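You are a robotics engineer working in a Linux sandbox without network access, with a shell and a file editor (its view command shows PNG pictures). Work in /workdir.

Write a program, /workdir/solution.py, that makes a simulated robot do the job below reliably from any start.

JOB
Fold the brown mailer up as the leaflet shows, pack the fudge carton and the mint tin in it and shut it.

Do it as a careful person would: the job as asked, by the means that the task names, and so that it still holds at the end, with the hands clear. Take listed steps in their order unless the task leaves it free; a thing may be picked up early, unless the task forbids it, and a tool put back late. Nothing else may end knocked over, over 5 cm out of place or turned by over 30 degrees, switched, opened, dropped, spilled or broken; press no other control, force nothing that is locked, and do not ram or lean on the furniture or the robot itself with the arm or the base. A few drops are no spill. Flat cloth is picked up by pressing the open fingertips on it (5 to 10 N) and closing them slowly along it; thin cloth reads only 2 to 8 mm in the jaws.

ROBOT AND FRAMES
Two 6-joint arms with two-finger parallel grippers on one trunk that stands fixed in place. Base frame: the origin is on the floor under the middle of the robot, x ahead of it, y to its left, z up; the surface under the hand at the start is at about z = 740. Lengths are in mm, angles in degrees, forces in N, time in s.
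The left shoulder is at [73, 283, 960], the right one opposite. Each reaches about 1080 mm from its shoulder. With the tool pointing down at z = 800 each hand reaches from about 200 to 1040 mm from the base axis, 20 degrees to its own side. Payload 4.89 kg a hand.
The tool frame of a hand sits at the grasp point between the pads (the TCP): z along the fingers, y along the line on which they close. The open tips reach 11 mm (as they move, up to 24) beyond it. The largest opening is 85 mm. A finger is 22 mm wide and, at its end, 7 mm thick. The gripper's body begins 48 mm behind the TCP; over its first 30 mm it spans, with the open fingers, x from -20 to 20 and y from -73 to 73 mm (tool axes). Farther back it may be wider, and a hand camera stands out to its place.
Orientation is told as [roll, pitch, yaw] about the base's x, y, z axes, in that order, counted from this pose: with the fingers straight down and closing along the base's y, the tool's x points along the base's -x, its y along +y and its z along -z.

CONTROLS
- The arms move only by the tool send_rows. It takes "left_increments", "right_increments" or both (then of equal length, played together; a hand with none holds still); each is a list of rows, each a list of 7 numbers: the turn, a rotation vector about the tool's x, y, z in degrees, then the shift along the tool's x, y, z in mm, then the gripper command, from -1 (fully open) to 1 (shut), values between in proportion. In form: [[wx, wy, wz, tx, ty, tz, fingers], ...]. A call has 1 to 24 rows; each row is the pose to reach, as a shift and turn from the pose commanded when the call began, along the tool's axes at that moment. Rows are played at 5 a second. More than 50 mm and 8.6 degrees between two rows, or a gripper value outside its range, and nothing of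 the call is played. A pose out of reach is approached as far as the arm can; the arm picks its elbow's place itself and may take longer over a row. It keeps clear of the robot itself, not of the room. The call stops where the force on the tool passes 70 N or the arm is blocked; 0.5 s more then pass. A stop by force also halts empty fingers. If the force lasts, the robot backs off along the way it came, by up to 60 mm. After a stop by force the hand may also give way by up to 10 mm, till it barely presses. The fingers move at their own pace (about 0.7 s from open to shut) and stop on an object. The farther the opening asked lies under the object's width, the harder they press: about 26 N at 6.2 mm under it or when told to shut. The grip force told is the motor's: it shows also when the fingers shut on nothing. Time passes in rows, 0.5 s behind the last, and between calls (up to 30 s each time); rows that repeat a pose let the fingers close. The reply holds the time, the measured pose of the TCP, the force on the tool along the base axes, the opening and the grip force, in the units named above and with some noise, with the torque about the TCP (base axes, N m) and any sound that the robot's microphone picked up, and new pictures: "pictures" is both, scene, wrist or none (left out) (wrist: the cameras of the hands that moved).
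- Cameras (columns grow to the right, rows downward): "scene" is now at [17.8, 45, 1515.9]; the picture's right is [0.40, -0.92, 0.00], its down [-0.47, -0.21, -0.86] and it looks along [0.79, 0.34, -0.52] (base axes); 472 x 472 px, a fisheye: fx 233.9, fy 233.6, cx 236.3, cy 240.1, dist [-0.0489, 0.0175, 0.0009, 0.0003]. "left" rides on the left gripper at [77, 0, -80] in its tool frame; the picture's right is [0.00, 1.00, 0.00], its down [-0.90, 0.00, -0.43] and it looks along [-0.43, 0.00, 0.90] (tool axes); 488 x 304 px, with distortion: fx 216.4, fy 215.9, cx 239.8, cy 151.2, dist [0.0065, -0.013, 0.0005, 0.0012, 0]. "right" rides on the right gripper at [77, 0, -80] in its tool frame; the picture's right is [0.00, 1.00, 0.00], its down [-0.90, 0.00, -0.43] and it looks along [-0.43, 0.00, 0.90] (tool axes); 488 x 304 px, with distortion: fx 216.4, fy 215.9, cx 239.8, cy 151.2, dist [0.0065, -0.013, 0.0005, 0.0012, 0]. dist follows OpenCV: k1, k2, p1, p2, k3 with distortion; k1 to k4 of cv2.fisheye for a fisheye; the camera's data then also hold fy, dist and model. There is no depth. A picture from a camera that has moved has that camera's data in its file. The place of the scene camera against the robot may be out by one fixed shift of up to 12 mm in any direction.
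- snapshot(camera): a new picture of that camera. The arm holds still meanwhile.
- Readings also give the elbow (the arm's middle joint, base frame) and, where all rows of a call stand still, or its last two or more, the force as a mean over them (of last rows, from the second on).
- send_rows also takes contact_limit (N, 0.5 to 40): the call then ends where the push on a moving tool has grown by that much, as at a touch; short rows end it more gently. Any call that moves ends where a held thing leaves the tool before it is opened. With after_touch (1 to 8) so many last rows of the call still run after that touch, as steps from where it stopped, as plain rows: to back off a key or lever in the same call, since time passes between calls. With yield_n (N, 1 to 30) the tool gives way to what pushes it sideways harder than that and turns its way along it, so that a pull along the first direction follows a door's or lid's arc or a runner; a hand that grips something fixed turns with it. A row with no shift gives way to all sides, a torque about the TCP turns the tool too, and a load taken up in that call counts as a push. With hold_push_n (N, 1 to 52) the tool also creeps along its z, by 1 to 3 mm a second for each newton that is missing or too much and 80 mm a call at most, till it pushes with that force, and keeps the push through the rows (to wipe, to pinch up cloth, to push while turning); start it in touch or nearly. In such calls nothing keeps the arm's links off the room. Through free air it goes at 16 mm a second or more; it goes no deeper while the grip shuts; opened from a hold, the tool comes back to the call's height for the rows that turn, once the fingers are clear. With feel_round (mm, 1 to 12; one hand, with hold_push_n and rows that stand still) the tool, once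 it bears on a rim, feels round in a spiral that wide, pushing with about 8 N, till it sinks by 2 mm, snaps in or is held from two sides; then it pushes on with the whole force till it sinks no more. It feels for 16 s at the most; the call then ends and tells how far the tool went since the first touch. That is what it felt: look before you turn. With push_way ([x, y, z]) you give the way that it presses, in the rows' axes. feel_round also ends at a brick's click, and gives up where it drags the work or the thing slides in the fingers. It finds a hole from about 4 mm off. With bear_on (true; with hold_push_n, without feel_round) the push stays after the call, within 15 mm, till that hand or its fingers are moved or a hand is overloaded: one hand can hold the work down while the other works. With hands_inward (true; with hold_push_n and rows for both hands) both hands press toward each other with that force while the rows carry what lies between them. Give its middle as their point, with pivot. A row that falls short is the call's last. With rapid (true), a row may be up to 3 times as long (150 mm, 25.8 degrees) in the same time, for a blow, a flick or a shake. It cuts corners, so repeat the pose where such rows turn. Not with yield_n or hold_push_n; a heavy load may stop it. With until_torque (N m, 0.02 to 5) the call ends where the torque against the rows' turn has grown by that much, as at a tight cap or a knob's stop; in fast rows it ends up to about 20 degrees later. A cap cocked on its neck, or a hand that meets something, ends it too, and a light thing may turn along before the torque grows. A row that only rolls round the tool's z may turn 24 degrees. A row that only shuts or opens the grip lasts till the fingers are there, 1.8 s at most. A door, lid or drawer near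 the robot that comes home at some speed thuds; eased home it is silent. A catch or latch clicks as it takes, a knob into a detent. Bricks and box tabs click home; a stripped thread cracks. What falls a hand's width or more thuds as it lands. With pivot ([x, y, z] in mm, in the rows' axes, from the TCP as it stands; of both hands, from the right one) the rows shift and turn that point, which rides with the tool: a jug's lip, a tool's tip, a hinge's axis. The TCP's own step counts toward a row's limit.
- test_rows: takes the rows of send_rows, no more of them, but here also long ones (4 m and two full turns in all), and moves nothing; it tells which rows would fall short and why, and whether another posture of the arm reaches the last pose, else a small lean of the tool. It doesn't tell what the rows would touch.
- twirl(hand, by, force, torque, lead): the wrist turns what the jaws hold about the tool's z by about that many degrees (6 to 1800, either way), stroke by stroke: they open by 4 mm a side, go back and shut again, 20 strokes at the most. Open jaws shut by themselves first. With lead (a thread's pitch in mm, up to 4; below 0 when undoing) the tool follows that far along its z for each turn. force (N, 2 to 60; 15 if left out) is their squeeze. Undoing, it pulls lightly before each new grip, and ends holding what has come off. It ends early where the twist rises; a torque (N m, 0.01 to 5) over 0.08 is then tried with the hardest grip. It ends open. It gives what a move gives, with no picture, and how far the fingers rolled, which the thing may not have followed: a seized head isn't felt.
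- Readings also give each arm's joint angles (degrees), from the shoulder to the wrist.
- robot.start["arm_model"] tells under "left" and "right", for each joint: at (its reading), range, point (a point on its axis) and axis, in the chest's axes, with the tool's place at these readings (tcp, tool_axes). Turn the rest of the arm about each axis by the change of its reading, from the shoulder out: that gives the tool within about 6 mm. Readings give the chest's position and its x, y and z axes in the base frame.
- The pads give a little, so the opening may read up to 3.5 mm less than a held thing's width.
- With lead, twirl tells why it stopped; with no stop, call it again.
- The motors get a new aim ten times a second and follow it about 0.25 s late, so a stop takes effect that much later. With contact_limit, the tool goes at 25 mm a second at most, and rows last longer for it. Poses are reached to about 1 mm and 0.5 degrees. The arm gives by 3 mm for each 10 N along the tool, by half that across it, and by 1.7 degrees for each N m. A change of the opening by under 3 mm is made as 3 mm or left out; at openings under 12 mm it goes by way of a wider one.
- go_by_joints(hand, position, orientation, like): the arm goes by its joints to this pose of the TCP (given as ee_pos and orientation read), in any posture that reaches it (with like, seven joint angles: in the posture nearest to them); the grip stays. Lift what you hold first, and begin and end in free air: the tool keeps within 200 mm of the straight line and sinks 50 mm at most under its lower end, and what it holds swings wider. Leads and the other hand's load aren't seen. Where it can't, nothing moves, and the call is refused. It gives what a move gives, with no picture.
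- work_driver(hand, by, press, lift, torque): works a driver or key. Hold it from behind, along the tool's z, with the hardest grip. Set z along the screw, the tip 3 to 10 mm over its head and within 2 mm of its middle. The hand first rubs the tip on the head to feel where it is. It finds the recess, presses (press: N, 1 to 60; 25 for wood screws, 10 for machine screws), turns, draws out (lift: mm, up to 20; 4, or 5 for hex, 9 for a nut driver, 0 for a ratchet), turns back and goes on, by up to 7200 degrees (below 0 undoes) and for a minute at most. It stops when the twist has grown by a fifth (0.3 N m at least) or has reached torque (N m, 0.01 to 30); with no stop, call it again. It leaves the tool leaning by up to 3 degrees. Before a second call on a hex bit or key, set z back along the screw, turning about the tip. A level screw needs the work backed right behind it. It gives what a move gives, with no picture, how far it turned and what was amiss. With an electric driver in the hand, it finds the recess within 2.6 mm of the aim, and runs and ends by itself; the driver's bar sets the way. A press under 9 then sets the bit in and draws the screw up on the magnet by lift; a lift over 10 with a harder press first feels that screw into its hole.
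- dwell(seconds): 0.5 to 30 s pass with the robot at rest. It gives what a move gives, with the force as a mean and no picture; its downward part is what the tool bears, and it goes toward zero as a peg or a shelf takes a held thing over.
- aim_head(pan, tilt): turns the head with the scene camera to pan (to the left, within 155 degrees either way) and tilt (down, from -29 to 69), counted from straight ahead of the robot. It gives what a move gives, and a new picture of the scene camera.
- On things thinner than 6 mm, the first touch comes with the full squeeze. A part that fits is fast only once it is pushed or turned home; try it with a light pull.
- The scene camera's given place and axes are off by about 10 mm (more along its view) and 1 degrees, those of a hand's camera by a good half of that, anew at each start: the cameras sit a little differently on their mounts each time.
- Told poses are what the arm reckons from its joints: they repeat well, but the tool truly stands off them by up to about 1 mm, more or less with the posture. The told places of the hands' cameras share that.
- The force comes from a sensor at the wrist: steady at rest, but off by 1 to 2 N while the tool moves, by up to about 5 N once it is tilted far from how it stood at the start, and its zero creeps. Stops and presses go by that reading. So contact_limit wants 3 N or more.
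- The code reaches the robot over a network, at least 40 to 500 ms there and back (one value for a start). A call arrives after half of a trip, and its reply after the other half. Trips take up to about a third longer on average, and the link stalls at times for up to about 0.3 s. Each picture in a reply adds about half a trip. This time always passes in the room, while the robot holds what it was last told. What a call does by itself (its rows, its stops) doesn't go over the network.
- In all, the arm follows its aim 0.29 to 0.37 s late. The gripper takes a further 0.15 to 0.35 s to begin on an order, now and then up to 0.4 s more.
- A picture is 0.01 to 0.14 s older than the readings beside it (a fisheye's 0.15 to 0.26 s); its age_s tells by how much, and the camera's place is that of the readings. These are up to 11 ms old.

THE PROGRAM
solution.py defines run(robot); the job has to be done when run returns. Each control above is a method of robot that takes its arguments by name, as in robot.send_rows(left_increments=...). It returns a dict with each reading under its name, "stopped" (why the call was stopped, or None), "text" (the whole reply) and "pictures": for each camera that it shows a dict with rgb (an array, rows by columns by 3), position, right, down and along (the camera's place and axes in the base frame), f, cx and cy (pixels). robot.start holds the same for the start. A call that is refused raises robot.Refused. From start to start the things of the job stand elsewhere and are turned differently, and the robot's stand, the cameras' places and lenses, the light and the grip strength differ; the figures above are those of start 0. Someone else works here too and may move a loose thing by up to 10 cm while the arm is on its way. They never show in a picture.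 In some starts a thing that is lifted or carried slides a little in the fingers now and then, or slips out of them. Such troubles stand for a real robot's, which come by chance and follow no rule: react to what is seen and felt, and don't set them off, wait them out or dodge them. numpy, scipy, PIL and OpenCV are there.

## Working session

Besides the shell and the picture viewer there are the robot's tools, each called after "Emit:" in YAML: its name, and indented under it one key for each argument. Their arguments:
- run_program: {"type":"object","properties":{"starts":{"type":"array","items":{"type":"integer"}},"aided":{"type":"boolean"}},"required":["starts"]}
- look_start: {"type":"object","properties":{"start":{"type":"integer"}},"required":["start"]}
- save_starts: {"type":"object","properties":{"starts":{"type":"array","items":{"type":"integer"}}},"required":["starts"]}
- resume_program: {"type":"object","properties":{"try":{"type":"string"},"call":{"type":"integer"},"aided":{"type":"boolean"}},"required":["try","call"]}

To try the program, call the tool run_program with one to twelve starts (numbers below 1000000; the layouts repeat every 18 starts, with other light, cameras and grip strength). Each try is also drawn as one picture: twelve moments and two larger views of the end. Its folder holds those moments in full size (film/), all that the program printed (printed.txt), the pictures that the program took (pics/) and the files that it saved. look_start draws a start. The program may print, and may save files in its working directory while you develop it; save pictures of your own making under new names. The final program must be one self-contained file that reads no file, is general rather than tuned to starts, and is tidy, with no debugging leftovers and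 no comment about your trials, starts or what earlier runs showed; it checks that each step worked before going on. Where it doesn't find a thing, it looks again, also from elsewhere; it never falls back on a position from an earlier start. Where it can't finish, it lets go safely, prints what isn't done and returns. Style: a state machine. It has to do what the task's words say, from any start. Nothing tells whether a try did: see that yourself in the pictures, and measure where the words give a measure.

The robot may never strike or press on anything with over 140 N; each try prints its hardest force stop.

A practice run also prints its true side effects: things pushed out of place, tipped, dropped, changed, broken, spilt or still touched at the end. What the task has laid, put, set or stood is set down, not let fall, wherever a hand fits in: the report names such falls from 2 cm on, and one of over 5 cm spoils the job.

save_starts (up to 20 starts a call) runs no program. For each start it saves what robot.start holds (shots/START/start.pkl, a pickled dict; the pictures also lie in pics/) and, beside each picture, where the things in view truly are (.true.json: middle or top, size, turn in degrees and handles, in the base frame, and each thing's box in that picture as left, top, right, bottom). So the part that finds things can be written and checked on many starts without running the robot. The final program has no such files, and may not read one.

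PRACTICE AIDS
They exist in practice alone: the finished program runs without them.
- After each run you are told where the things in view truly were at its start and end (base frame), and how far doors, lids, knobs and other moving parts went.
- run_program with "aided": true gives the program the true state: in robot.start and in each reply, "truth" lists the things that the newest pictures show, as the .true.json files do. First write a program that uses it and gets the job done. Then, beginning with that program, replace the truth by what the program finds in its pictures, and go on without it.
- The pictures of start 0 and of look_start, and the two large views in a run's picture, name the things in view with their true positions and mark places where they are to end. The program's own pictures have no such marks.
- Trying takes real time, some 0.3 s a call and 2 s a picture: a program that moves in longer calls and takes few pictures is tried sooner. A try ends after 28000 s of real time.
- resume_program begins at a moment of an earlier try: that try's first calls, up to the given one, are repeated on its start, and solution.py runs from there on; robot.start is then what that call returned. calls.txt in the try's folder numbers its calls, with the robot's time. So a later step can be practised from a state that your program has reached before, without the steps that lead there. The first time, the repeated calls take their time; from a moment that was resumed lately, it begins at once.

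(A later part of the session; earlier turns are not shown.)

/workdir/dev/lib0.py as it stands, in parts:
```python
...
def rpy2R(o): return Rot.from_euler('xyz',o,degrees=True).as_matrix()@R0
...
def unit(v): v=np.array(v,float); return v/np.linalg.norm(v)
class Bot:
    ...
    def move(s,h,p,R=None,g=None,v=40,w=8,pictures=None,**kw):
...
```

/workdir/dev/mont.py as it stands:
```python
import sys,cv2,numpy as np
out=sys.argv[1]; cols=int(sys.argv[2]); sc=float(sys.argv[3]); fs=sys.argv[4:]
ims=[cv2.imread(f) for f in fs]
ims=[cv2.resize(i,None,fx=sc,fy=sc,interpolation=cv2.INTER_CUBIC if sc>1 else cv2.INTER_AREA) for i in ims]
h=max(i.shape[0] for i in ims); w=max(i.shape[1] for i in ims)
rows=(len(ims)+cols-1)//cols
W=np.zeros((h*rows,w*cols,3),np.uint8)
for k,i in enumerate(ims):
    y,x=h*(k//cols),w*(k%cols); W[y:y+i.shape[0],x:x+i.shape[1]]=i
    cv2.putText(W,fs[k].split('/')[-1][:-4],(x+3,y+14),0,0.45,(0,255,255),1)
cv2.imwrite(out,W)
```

View /workdir/m.png

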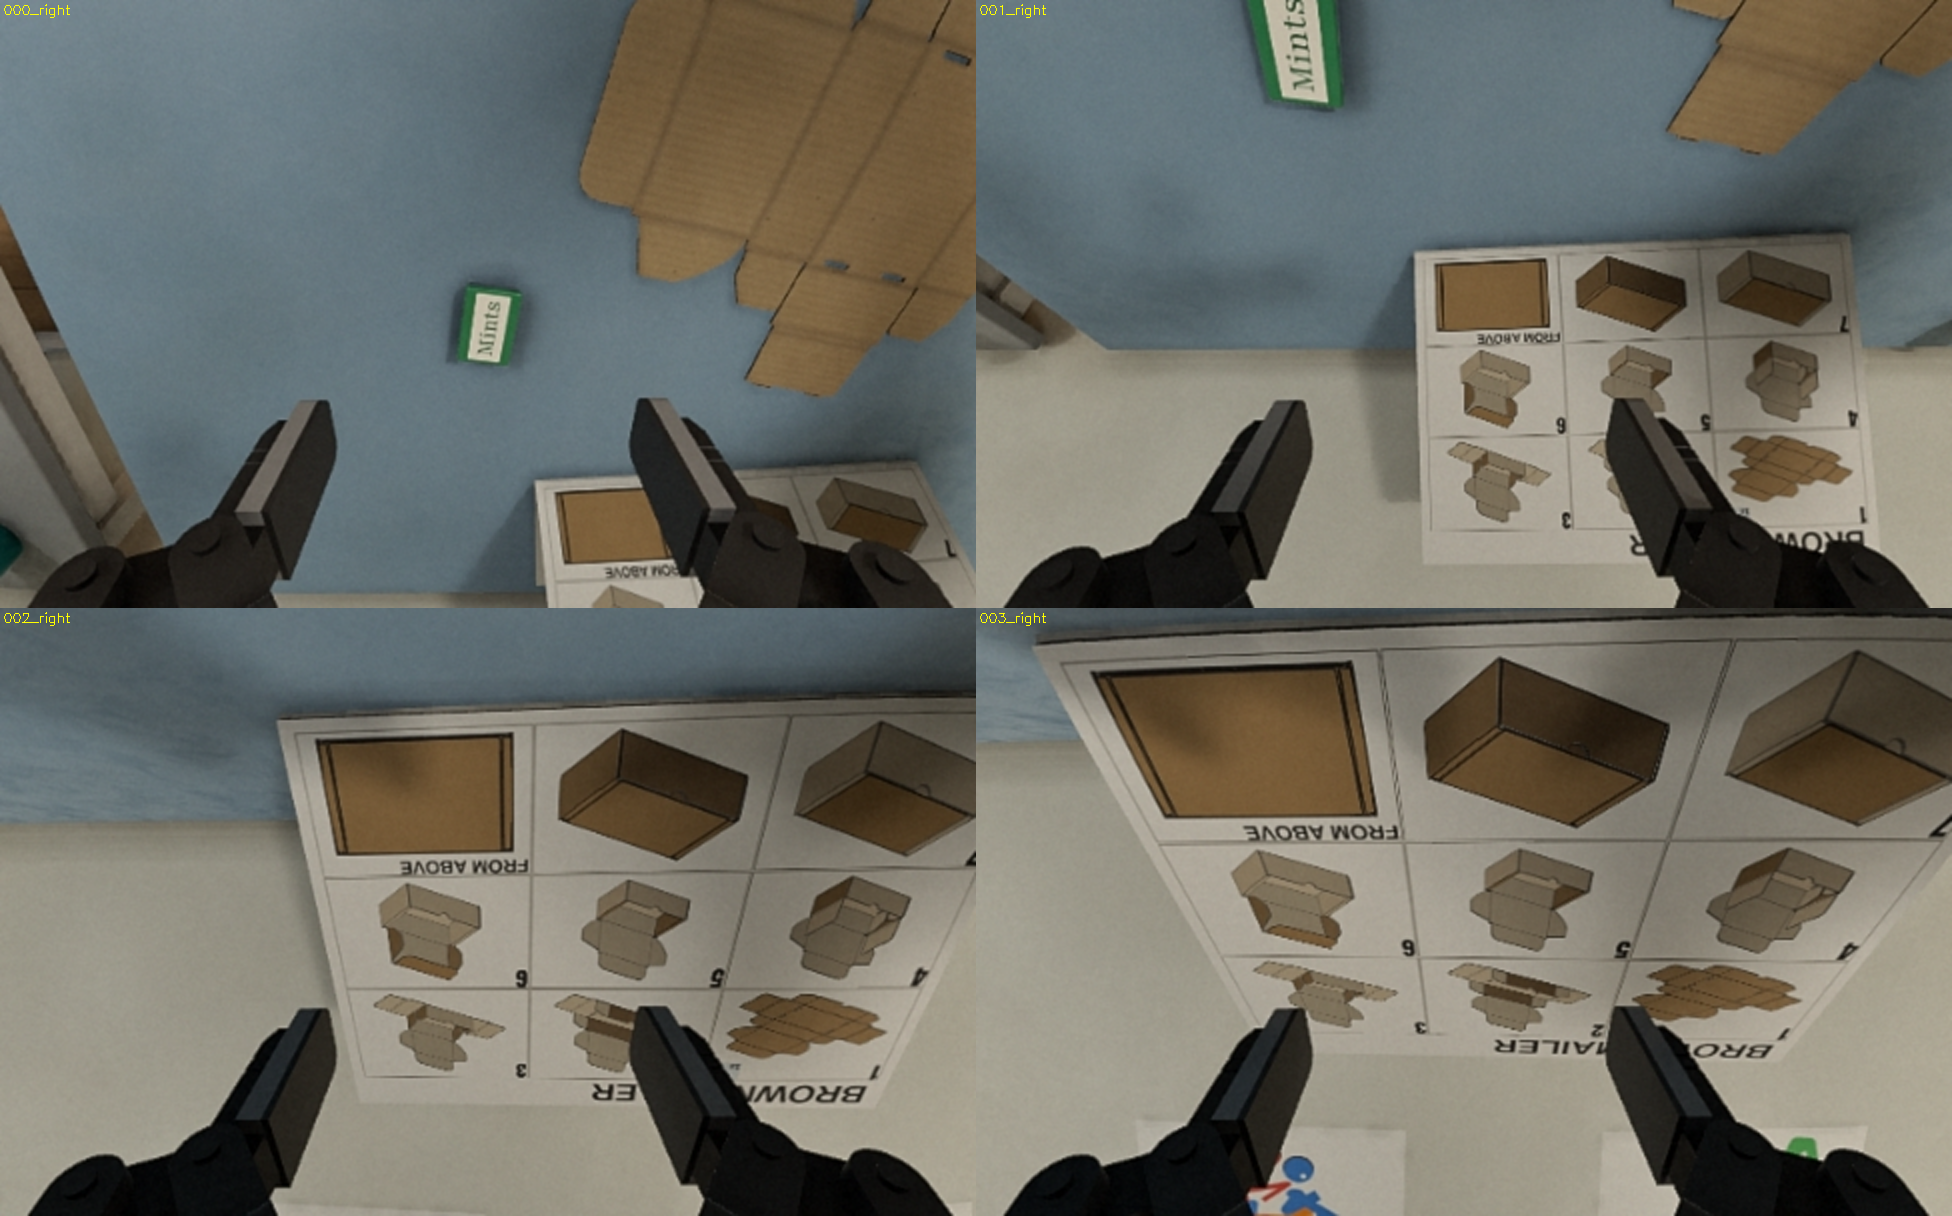

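```bash
cd /workdir; python3 dev/mont.py m.png 2 2 runs/002_start0/pics/00[789]_left.png
```

```text
(no output)
```

View /workdir/m.png

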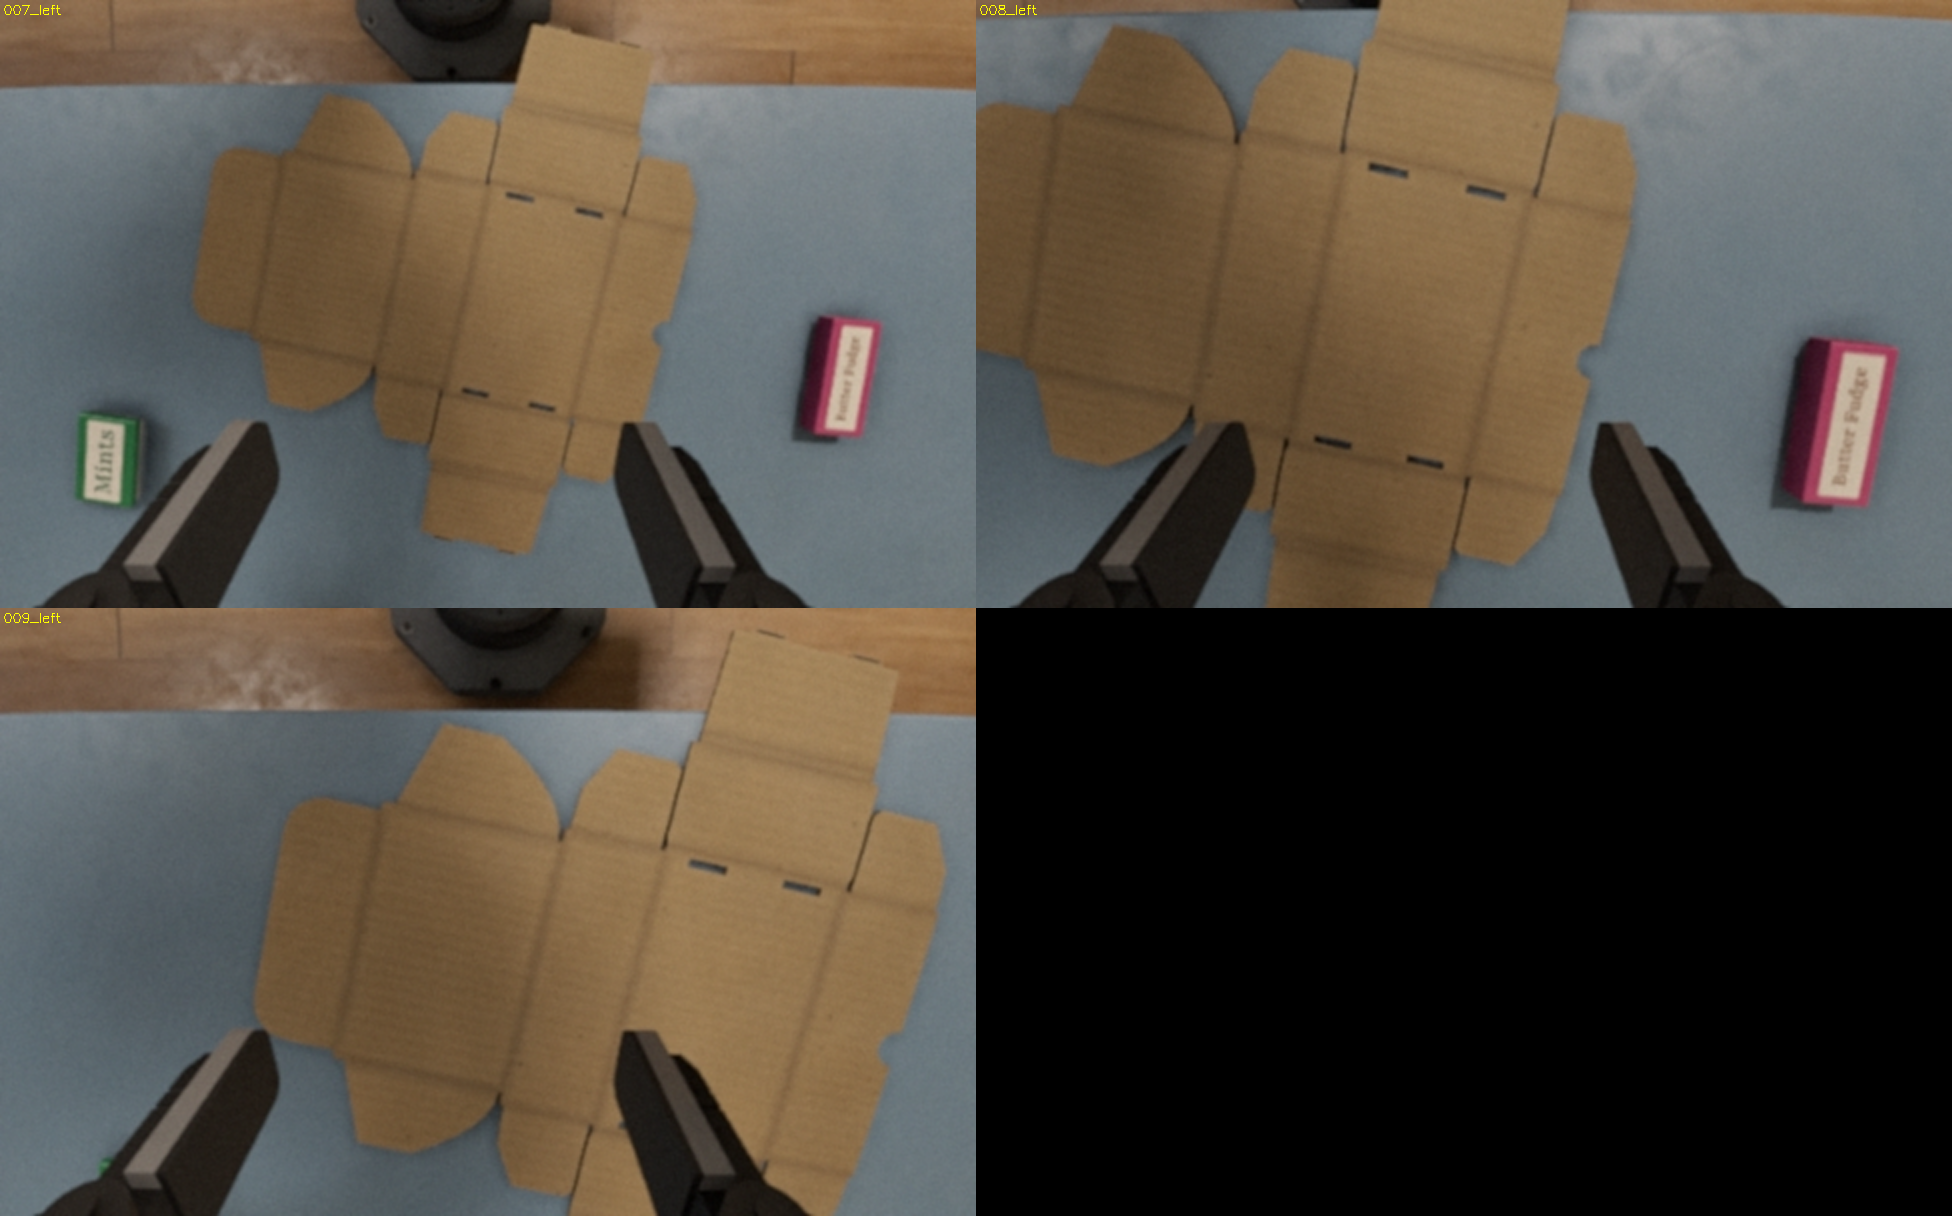

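View /workdir/runs/002_start0/film.png

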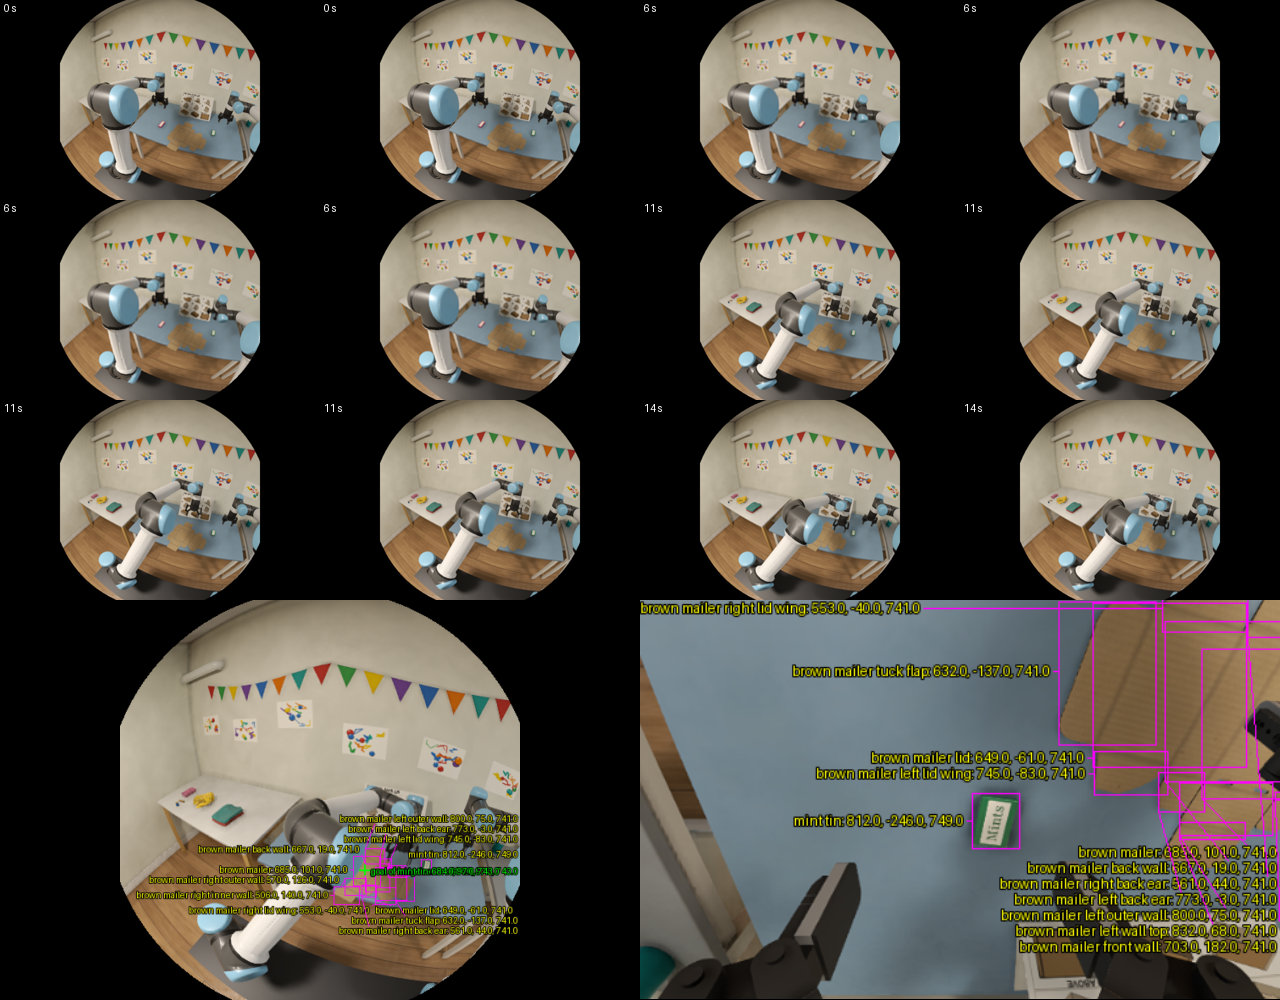

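```bash
cd /workdir; cat > dev/cam.py <<'E'
import json,numpy as np,cv2
def load(p):
    d=json.load(open(p+'.json')); d['rgb']=cv2.imread(p+'.png')[:,:,::-1]
    for k in('position','right','down','along','dist'): d[k]=np.array(d[k],float)
    return d
def project(c,P):
    P=np.asarray(P,float); d=P-c['position']
    x,y,z=d@c['right'],d@c['down'],d@c['along']
    k=c['dist']
    if c['model']=='fisheye':
        r=np.hypot(x,y)+1e-9; t=np.arctan2(r,z); td=t*(1+k[0]*t**2+k[1]*t**4+k[2]*t**6+k[3]*t**8)
        u,v=x/r*td,y/r*td
    else:
        z=np.maximum(z,1e-3); a,b=np.clip(x/z,-2,2),np.clip(y/z,-2,2); r2=a*a+b*b; f=1+k[0]*r2+k[1]*r2**2
        u=a*f+2*k[2]*a*b+k[3]*(r2+2*a*a); v=b*f+k[2]*(r2+2*b*b)+2*k[3]*a*b
    return np.stack([u*c['f']+c['cx'],v*c['fy']+c['cy']],-1)
def ray(c,uv):
    uv=np.asarray(uv,float).reshape(-1,1,2); K=np.array([[c['f'],0,c['cx']],[0,c['fy'],c['cy']],[0,0,1]])
    n=(cv2.fisheye.undistortPoints(uv,K,c['dist']) if c['model']=='fisheye' else cv2.undistortPoints(uv,K,c['dist'])).reshape(-1,2)
    d=n[:,:1]*c['right']+n[:,1:]*c['down']+c['along']; return d/np.linalg.norm(d,axis=1,keepdims=True)
def onz(c,uv,z):
    d=ray(c,uv); return c['position']+d*((z-c['position'][2])/d[:,2:])
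def tri(cs,uvs):
    A=np.zeros((3,3));b=np.zeros(3)
    for c,uv in zip(cs,uvs):
        d=ray(c,uv)[0];M=np.eye(3)-np.outer(d,d);A+=M;b+=M@c['position']
    return np.linalg.solve(A,b)
def rect(c,o,ex,ey,w,h,s):
    X,Y=np.meshgrid(np.arange(int(w*s))/s,np.arange(int(h*s))/s)
    uv=project(c,np.array(o)+X[...,None]*np.array(ex)+Y[...,None]*np.array(ey)).astype(np.float32)
    return cv2.remap(np.ascontiguousarray(c['rgb']),uv[...,0],uv[...,1],cv2.INTER_CUBIC)
E
cd dev; python3 - <<'E'
from cam import *
a=load('../runs/002_start0/pics/001_right');b=load('../runs/002_start0/pics/002_right')
print(onz(a,[[(1415-976)/2,250/2],[(1852-976)/2,235/2]],740))
print(tri([a,b],[[(1423-976)/2,563/2],[360/2,(1102-608)/2]]),tri([a,b],[[(1415-976)/2,252/2],[278/2,(718-608)/2]]))
print(onz(a,[[(1110-976)/2,348/2],[(1400-976)/2,350/2]],740))
l=load('../runs/002_start0/pics/007_left');print(onz(l,[[0,44],[487,45]],740))
E
```

```text
[[1020.18079079 -192.04219064  740.        ]
 [ 997.89418239  229.29817292  740.        ]]
[1160.00093191 -180.00606966 1001.80473304] [1015.59591408 -190.06072531  748.89849499]
[[1225.59698674 -638.14561883  740.        ]
 [1229.85170057 -230.02910964  740.        ]]
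[[ 509.80779276 -344.40092404  740.        ]
 [ 515.87389933  453.19166189  740.        ]]
```

```bash
cd /workdir; cat dev/lib0.py > solution.py; cat >> solution.py <<'E'
def run(robot):
    b=Bot(robot)
    o=np.array([998,229,742.]); ex=unit([22,-421,0]); up=unit([141,8,260]); n=unit(np.cross(up,ex)); n*=np.sign(n[0])
    R=rpy2R([0,-36.5,3])
    for h,us,back in(('left',(70,210),[600,343,1050]),('right',(210,350),[650,-300,1050])):
        b.move(h,[800,us[0]*-1+229,1050],R)
        for u in us:
            for v in (240,150,80):
                cam=o+ex*u+up*v-n*155
                b.move(h,cam-R@np.array([77,0,-80]),R,pictures='wrist')
        b.move(h,[800,229-u,1050],R)
        b.move(h,back,rpy2R([0,0,0]))
E
```

```text
(no output)
```

Emit:
run_program:
  starts: [0]

```text
start 0: the program ran to its end; ended at 33 s after 18 calls; force stops 0; side effects: none; picture: runs/003_start0/film.png
truly, at the start (base frame, mm): brown mailer middle [685.0, 101.0, 741.0], turned 168.0 degrees; fudge carton middle [743.0, 352.0, 749.0], turned 175.0 degrees; brown mailer inside top [684.0, 97.0, 743.0], turned 168.0 degrees; mint tin middle [812.0, -246.0, 749.0], turned 172.0 degrees; brown mailer tuck flap middle [632.0, -137.0, 741.0], turned to -0.0 degrees (shut 90.0, open 0.0); brown mailer left lid wing middle [745.0, -83.0, 741.0], turned to 0.0 degrees (shut 90.0, open 0.0); brown mailer lid middle [649.0, -61.0, 741.0], turned to -0.0 degrees (shut 90.0, open 0.0); brown mailer right front ear middle [596.0, 204.0, 741.0], turned to -0.0 degrees (shut 90.0, open 0.0); brown mailer front wall middle [703.0, 182.0, 741.0], turned to 0.0 degrees (shut 90.0, open 0.0); brown mailer left back ear middle [773.0, -3.0, 741.0], turned to 0.0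 degrees (shut 90.0, open 0.0); brown mailer right lid wing middle [553.0, -40.0, 741.0], turned to 0.0 degrees (shut 90.0, open 0.0); brown mailer back wall middle [667.0, 19.0, 741.0], turned to -0.0 degrees (shut 90.0, open 0.0); brown mailer right outer wall middle [570.0, 126.0, 741.0], turned to -0.0 degrees (shut 90.0, open 0.0); brown mailer left front ear middle [809.0, 158.0, 741.0], turned to -0.0 degrees (shut 90.0, open 0.0); brown mailer right wall top middle [538.0, 133.0, 741.0], turned to -0.0 degrees (shut 90.0, open 0.0); brown mailer right inner wall middle [506.0, 140.0, 741.0], turned to -0.0 degrees (shut 90.0, open 0.0)
truly, at the end (base frame, mm): brown mailer middle [685.0, 101.0, 741.0], turned 168.0 degrees; fudge carton middle [743.0, 352.0, 749.0], turned 175.0 degrees; brown mailer inside top [684.0, 97.0, 743.0], turned 168.0 degrees; mint tin middle [812.0, -246.0, 749.0], turned 172.0 degrees; brown mailer right front ear middle [596.0, 204.0, 741.0], turned to -0.0 degrees (shut 90.0, open 0.0); brown mailer right inner wall middle [506.0, 140.0, 741.0], turned to -0.0 degrees (shut 90.0, open 0.0); brown mailer right wall top middle [538.0, 133.0, 741.0], turned to -0.0 degrees (shut 90.0, open 0.0); brown mailer right outer wall middle [570.0, 126.0, 741.0], turned to -0.0 degrees (shut 90.0, open 0.0); brown mailer front wall middle [703.0, 182.0, 741.0], turned to 0.0 degrees (shut 90.0, open 0.0); brown mailer tuck flap middle [632.0, -137.0, 741.0], turned to -0.0 degrees (shut 90.0, open 0.0); brown mailer right lid wing middle [553.0, -40.0, 741.0], turned to 0.0 degrees (shut 90.0, open 0.0); brown mailer lid middle [649.0, -61.0, 741.0], turned to -0.0 degrees (shut 90.0, open 0.0); brown mailer right back ear middle [561.0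, 44.0, 741.0], turned to 0.0 degrees (shut 90.0, open 0.0); brown mailer left front ear middle [809.0, 158.0, 741.0], turned to -0.0 degrees (shut 90.0, open 0.0); brown mailer left lid wing middle [745.0, -83.0, 741.0], turned to 0.0 degrees (shut 90.0, open 0.0)
truly, parts that move: brown mailer tuck flap turns from 90 (shut) to 0 (open) degrees: -0 at the start, -0 to -0 on the way, -0 at the end; brown mailer left lid wing turns from 90 (shut) to 0 (open) degrees: 0 at the start, 0 to 0 on the way, 0 at the end; brown mailer lid turns from 90 (shut) to 0 (open) degrees: -0 at the start, -0 to -0 on the way, -0 at the end; brown mailer right front ear turns from 90 (shut) to 0 (open) degrees: -0 at the start, -0 to -0 on the way, -0 at the end; brown mailer front wall turns from 90 (shut) to 0 (open) degrees: 0 at the start, 0 to 0 on the way, 0 at the end; brown mailer left back ear turns from 90 (shut) to 0 (open) degrees: 0 at the start, 0 to 0 on the way, 0 at the end; brown mailer right lid wing turns from 90 (shut) to 0 (open) degrees: 0 at the start, 0 to 0 on the way, 0 at the end; brown mailer back wall turns from 90 (shut) to 0 (open) degrees: -0 at the start, -0 to -0 on the way, -0 at the end
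```

```bash
cd /workdir/dev; python3 - <<'E'
from cam import *
import glob
fs=sorted(glob.glob('../runs/003_start0/pics/*_left.png')+glob.glob('../runs/003_start0/pics/*_right.png'))[2:]
print(len(fs))
unit=lambda v:np.array(v)/np.linalg.norm(v)
o=np.array([998,229,742.]); ex=unit([22,-421,0]); up=unit([141,8,260])
cs=[load(f[:-4]) for f in fs]
# panels
sel={(0,0):0,(1,0):3,(2,0):9,(0,1):1,(1,1):4,(2,1):10,(0,2):2,(1,2):5,(2,2):11}
rows=[]
for j in range(3):
    r=[]
    for i in range(3):
        top=[300,190,110][j]
        r.append(rect(cs[sel[i,j]],o+ex*(140*i-5)+up*top,ex,-up,150,110 if j else 130,4.2))
    rows.append(np.hstack(r))
cv2.imwrite('../m.png',np.vstack(rows)[:,:,::-1])
E
```

```text
12
```

View /workdir/m.png

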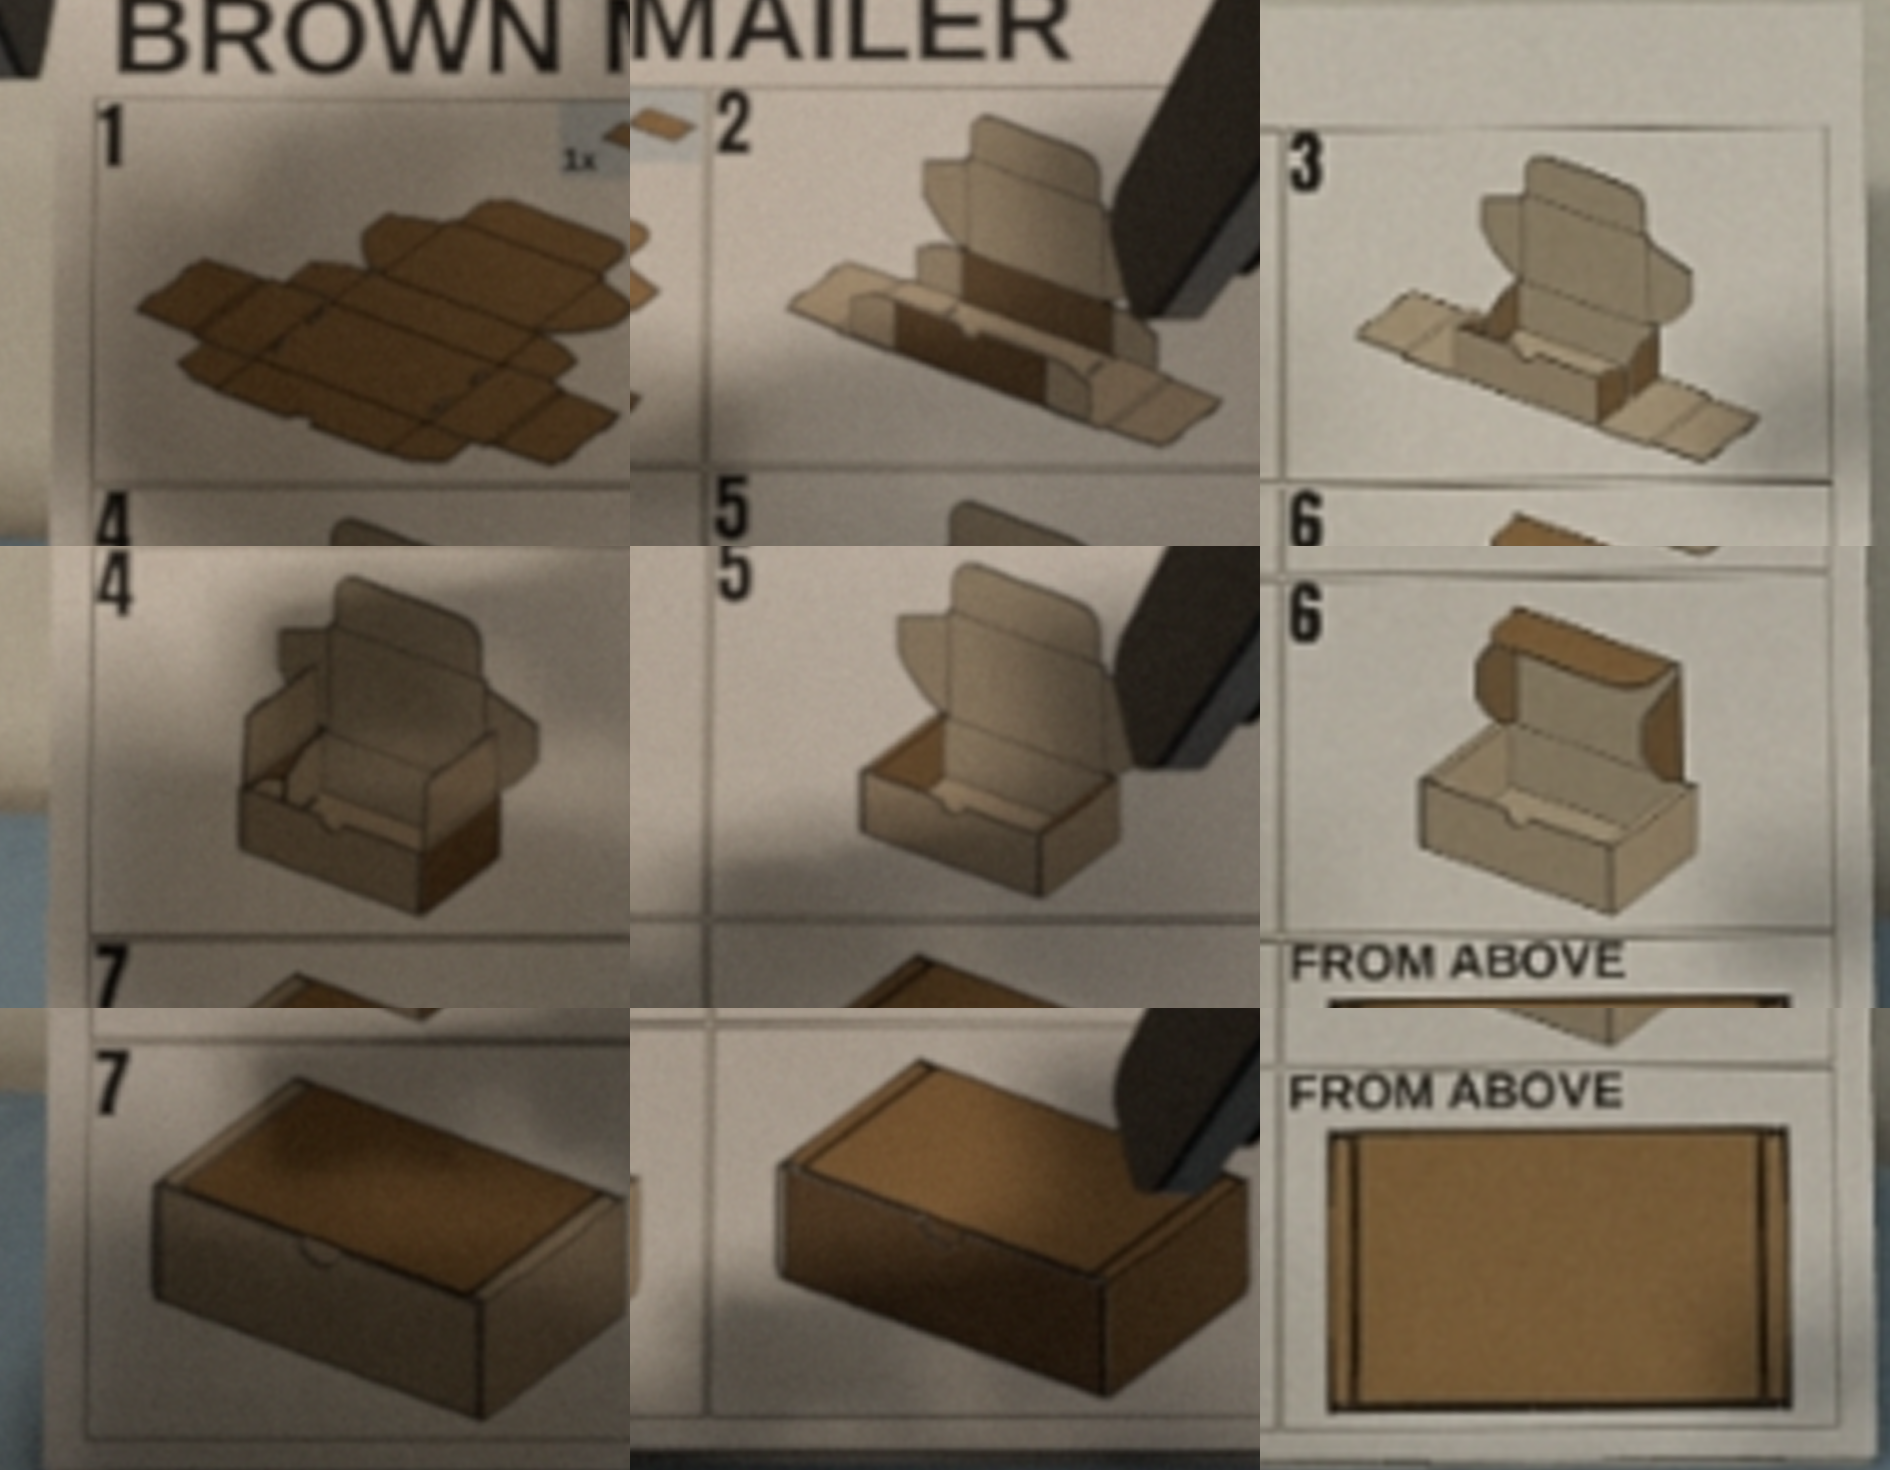

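```bash
cd /workdir/dev; python3 - <<'E'
from cam import *
import collections
D=collections.defaultdict(lambda:collections.defaultdict(list))
for s in range(18):
    T={}
    for c in ['scene','left','right']:
        for t in json.load(open(f'../shots/{s}/pics/000_{c}.true.json'))['things']: T[t['name']]=t
    m=T['brown mailer'];c=np.array(m['centre'][:2]);
    d=np.array(T['brown mailer tuck flap']['centre'][:2])-c; a=np.arctan2(d[1],d[0])-np.pi/2
    R=np.array([[np.cos(a),-np.sin(a)],[np.sin(a),np.cos(a)]])
    for n,t in T.items():
        if 'pivot' in t:
            for k,v in(('c',t['centre']),('p',t['pivot']),('h',t.get('handles',[None])[0])):
                if v: D[n][k].append(R.T@(np.array(v[:2])-c))
            D[n]['ax'].append(R.T@np.array(t['axis'][:2])); D[n]['so'].append(t['shut_open'])
for n,d in sorted(D.items()): print(n[13:],len(d['c']),{k:np.mean(v,0).round(1).tolist() for k,v in d.items()},np.std(d['p'],0).round(1))
a=np.radians(167.6);ex=np.array([np.cos(a),np.sin(a),0]);ey=np.array([-np.sin(a),np.cos(a),0]);o=np.array([685,101,743.])
ims=[rect(load(f'../runs/002_start0/pics/00{i}_left'),o-ex*230+ey*290,ex,-ey,460,430,3) for i in(8,9)]
im=ims[1].copy(); 
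for k in range(-220,231,20):
    cv2.line(im,(int((k+230)*3),0),(int((k+230)*3),10),(255,255,0)); cv2.putText(im,str(k),(int((k+230)*3)-12,22),0,.4,(255,255,0))
for k in range(-140,291,20):
    cv2.line(im,(0,int((290-k)*3)),(10,int((290-k)*3)),(255,255,0)); cv2.putText(im,str(k),(12,int((290-k)*3)+4),0,.4,(255,255,0))
cv2.imwrite('../m.png',im[:,:,::-1])
E
```

```text
Traceback (most recent call last):
  File "<stdin>", line 9, in <module>
KeyError: 'brown mailer tuck flap'
```

View /workdir/m.png

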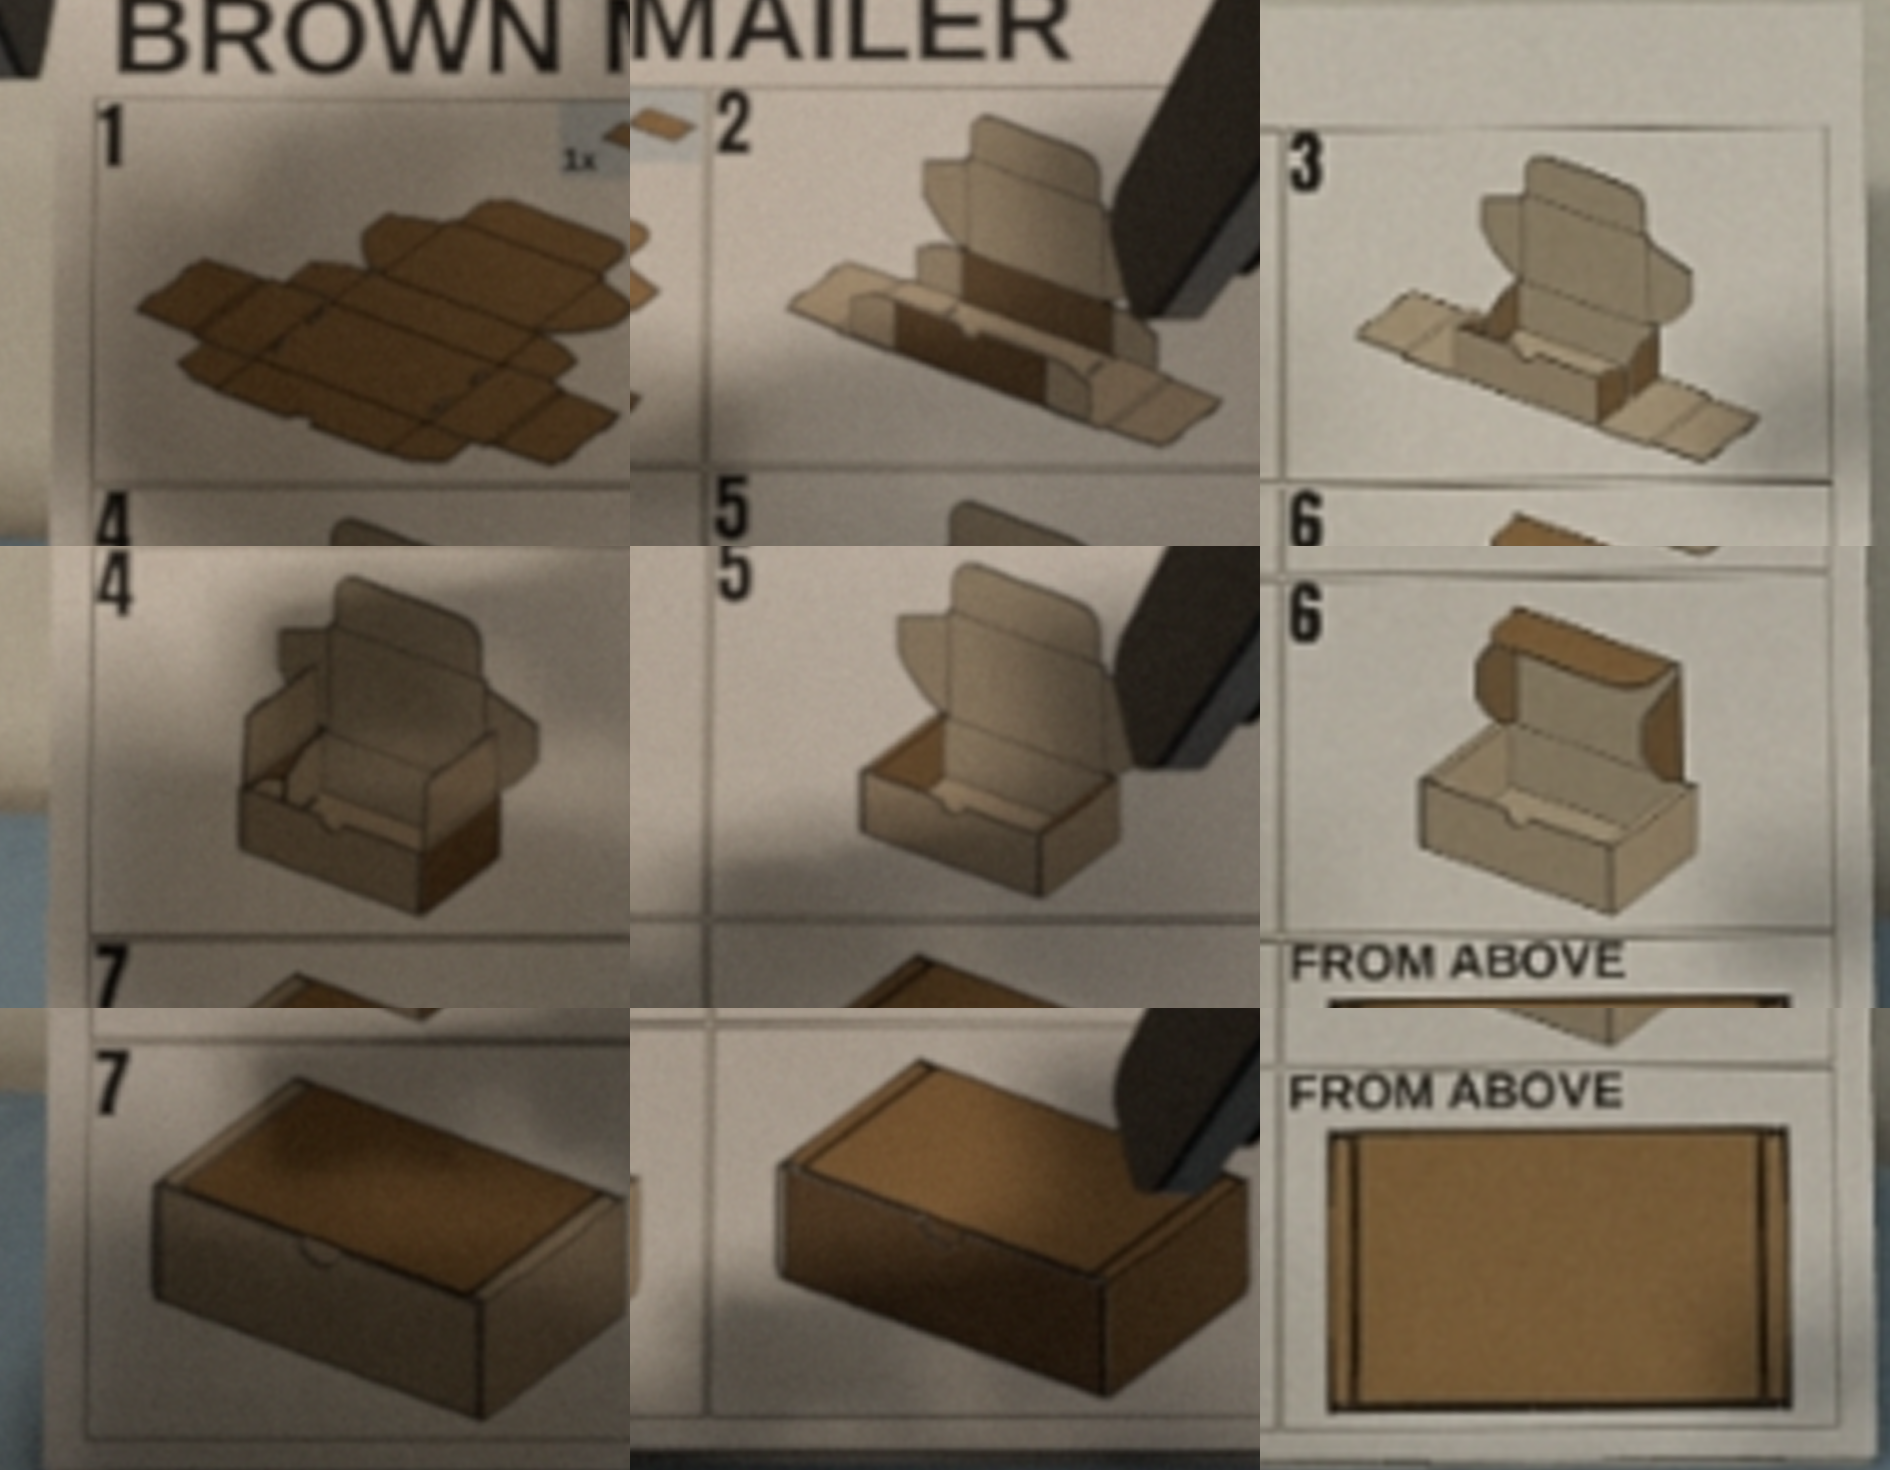

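```bash
cd /workdir/dev; python3 - <<'E'
from cam import *
import collections
D=collections.defaultdict(lambda:collections.defaultdict(list))
for s in range(18):
    T={}
    for c in ['scene','left','right']:
        for t in json.load(open(f'../shots/{s}/pics/000_{c}.true.json'))['things']: T[t['name']]=t
    if 'brown mailer tuck flap' not in T: continue
    m=T['brown mailer'];c=np.array(m['centre'][:2]);
    d=np.array(T['brown mailer tuck flap']['centre'][:2])-c; a=np.arctan2(d[1],d[0])-np.pi/2
    R=np.array([[np.cos(a),-np.sin(a)],[np.sin(a),np.cos(a)]])
    for n,t in T.items():
        if 'pivot' in t:
            for k,v in(('c',t['centre']),('p',t['pivot']),('h',t.get('handles',[None])[0])):
                if v: D[n][k].append(R.T@(np.array(v[:2])-c))
for n,d in sorted(D.items()): print(n[13:],len(d['c']),{k:np.mean(v,0).round(1).tolist() for k,v in d.items()},np.std(d['p'],0).round(1))
a=np.radians(167.6);ex=np.array([np.cos(a),np.sin(a),0]);ey=np.array([-np.sin(a),np.cos(a),0]);o=np.array([685,101,743.])
ims=[rect(load(f'../runs/002_start0/pics/00{i}_left'),o-ex*230+ey*290,ex,-ey,460,430,2.5) for i in(8,9)]
im=ims[1].copy(); S=2.5
for k in range(-220,231,20):
    cv2.line(im,(int((k+230)*S),0),(int((k+230)*S),10),(255,255,0)); cv2.putText(im,str(k),(int((k+230)*S)-12,22),0,.4,(255,255,0))
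for k in range(-140,291,20):
    cv2.line(im,(0,int((290-k)*S)),(10,int((290-k)*S)),(255,255,0)); cv2.putText(im,str(k),(12,int((290-k)*S)+4),0,.4,(255,255,0))
cv2.imwrite('../m.png',im[:,:,::-1])
E
```

```text
back wall 12 {'c': [0.1, 83.7], 'p': [0.2, 54.1]} [0.3 0.6]
front wall 7 {'c': [-0.1, -83.0], 'p': [-0.1, -54.0]} [0.5 0.4]
left back ear 10 {'c': [-108.6, 82.2], 'p': [-84.8, 84.2], 'h': [-126.8, 78.3]} [0.4 0.5]
left front ear 7 {'c': [-108.7, -82.1], 'p': [-84.8, -84.2], 'h': [-126.9, -78.3]} [0.3 0.4]
left inner wall 8 {'c': [-183.0, -0.0], 'p': [-153.9, 0.1], 'h': [-204.3, 0.1]} [0.3 0.5]
left lid wing 12 {'c': [-98.6, 166.0], 'p': [-77.0, 163.8], 'h': [-119.0, 176.8]} [0.4 0.4]
left outer wall 8 {'c': [-118.0, -0.1], 'p': [-88.2, 0.0]} [0.4 0.4]
left wall top 8 {'c': [-150.8, 0.2], 'p': [-147.2, -0.0]} [0.5 0.4]
lid 12 {'c': [-0.0, 165.5], 'p': [0.1, 113.0]} [0.3 0.4]
right back ear 8 {'c': [108.6, 82.1], 'p': [84.9, 84.2], 'h': [126.9, 78.3]} [0.4 0.4]
right front ear 5 {'c': [108.6, -82.2], 'p': [84.9, -84.4], 'h': [126.9, -78.6]} [0.5 0.6]
right inner wall 7 {'c': [183.1, -0.2], 'p': [154.2, -0.0], 'h': [204.4, -0.1]} [0.3 0.6]
right lid wing 10 {'c': [98.6, 166.1], 'p': [77.0, 163.7], 'h': [118.9, 176.7]} [0.4 0.6]
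right outer wall 7 {'c': [117.8, -0.2], 'p': [88.2, -0.1]} [0.4 0.4]
right wall top 6 {'c': [150.8, 0.0], 'p': [147.3, 0.1]} [0.1 0.8]
tuck flap 12 {'c': [0.0, 243.5], 'p': [0.0, 217.6], 'h': [0.1, 261.9]} [0.5 0.4]
```

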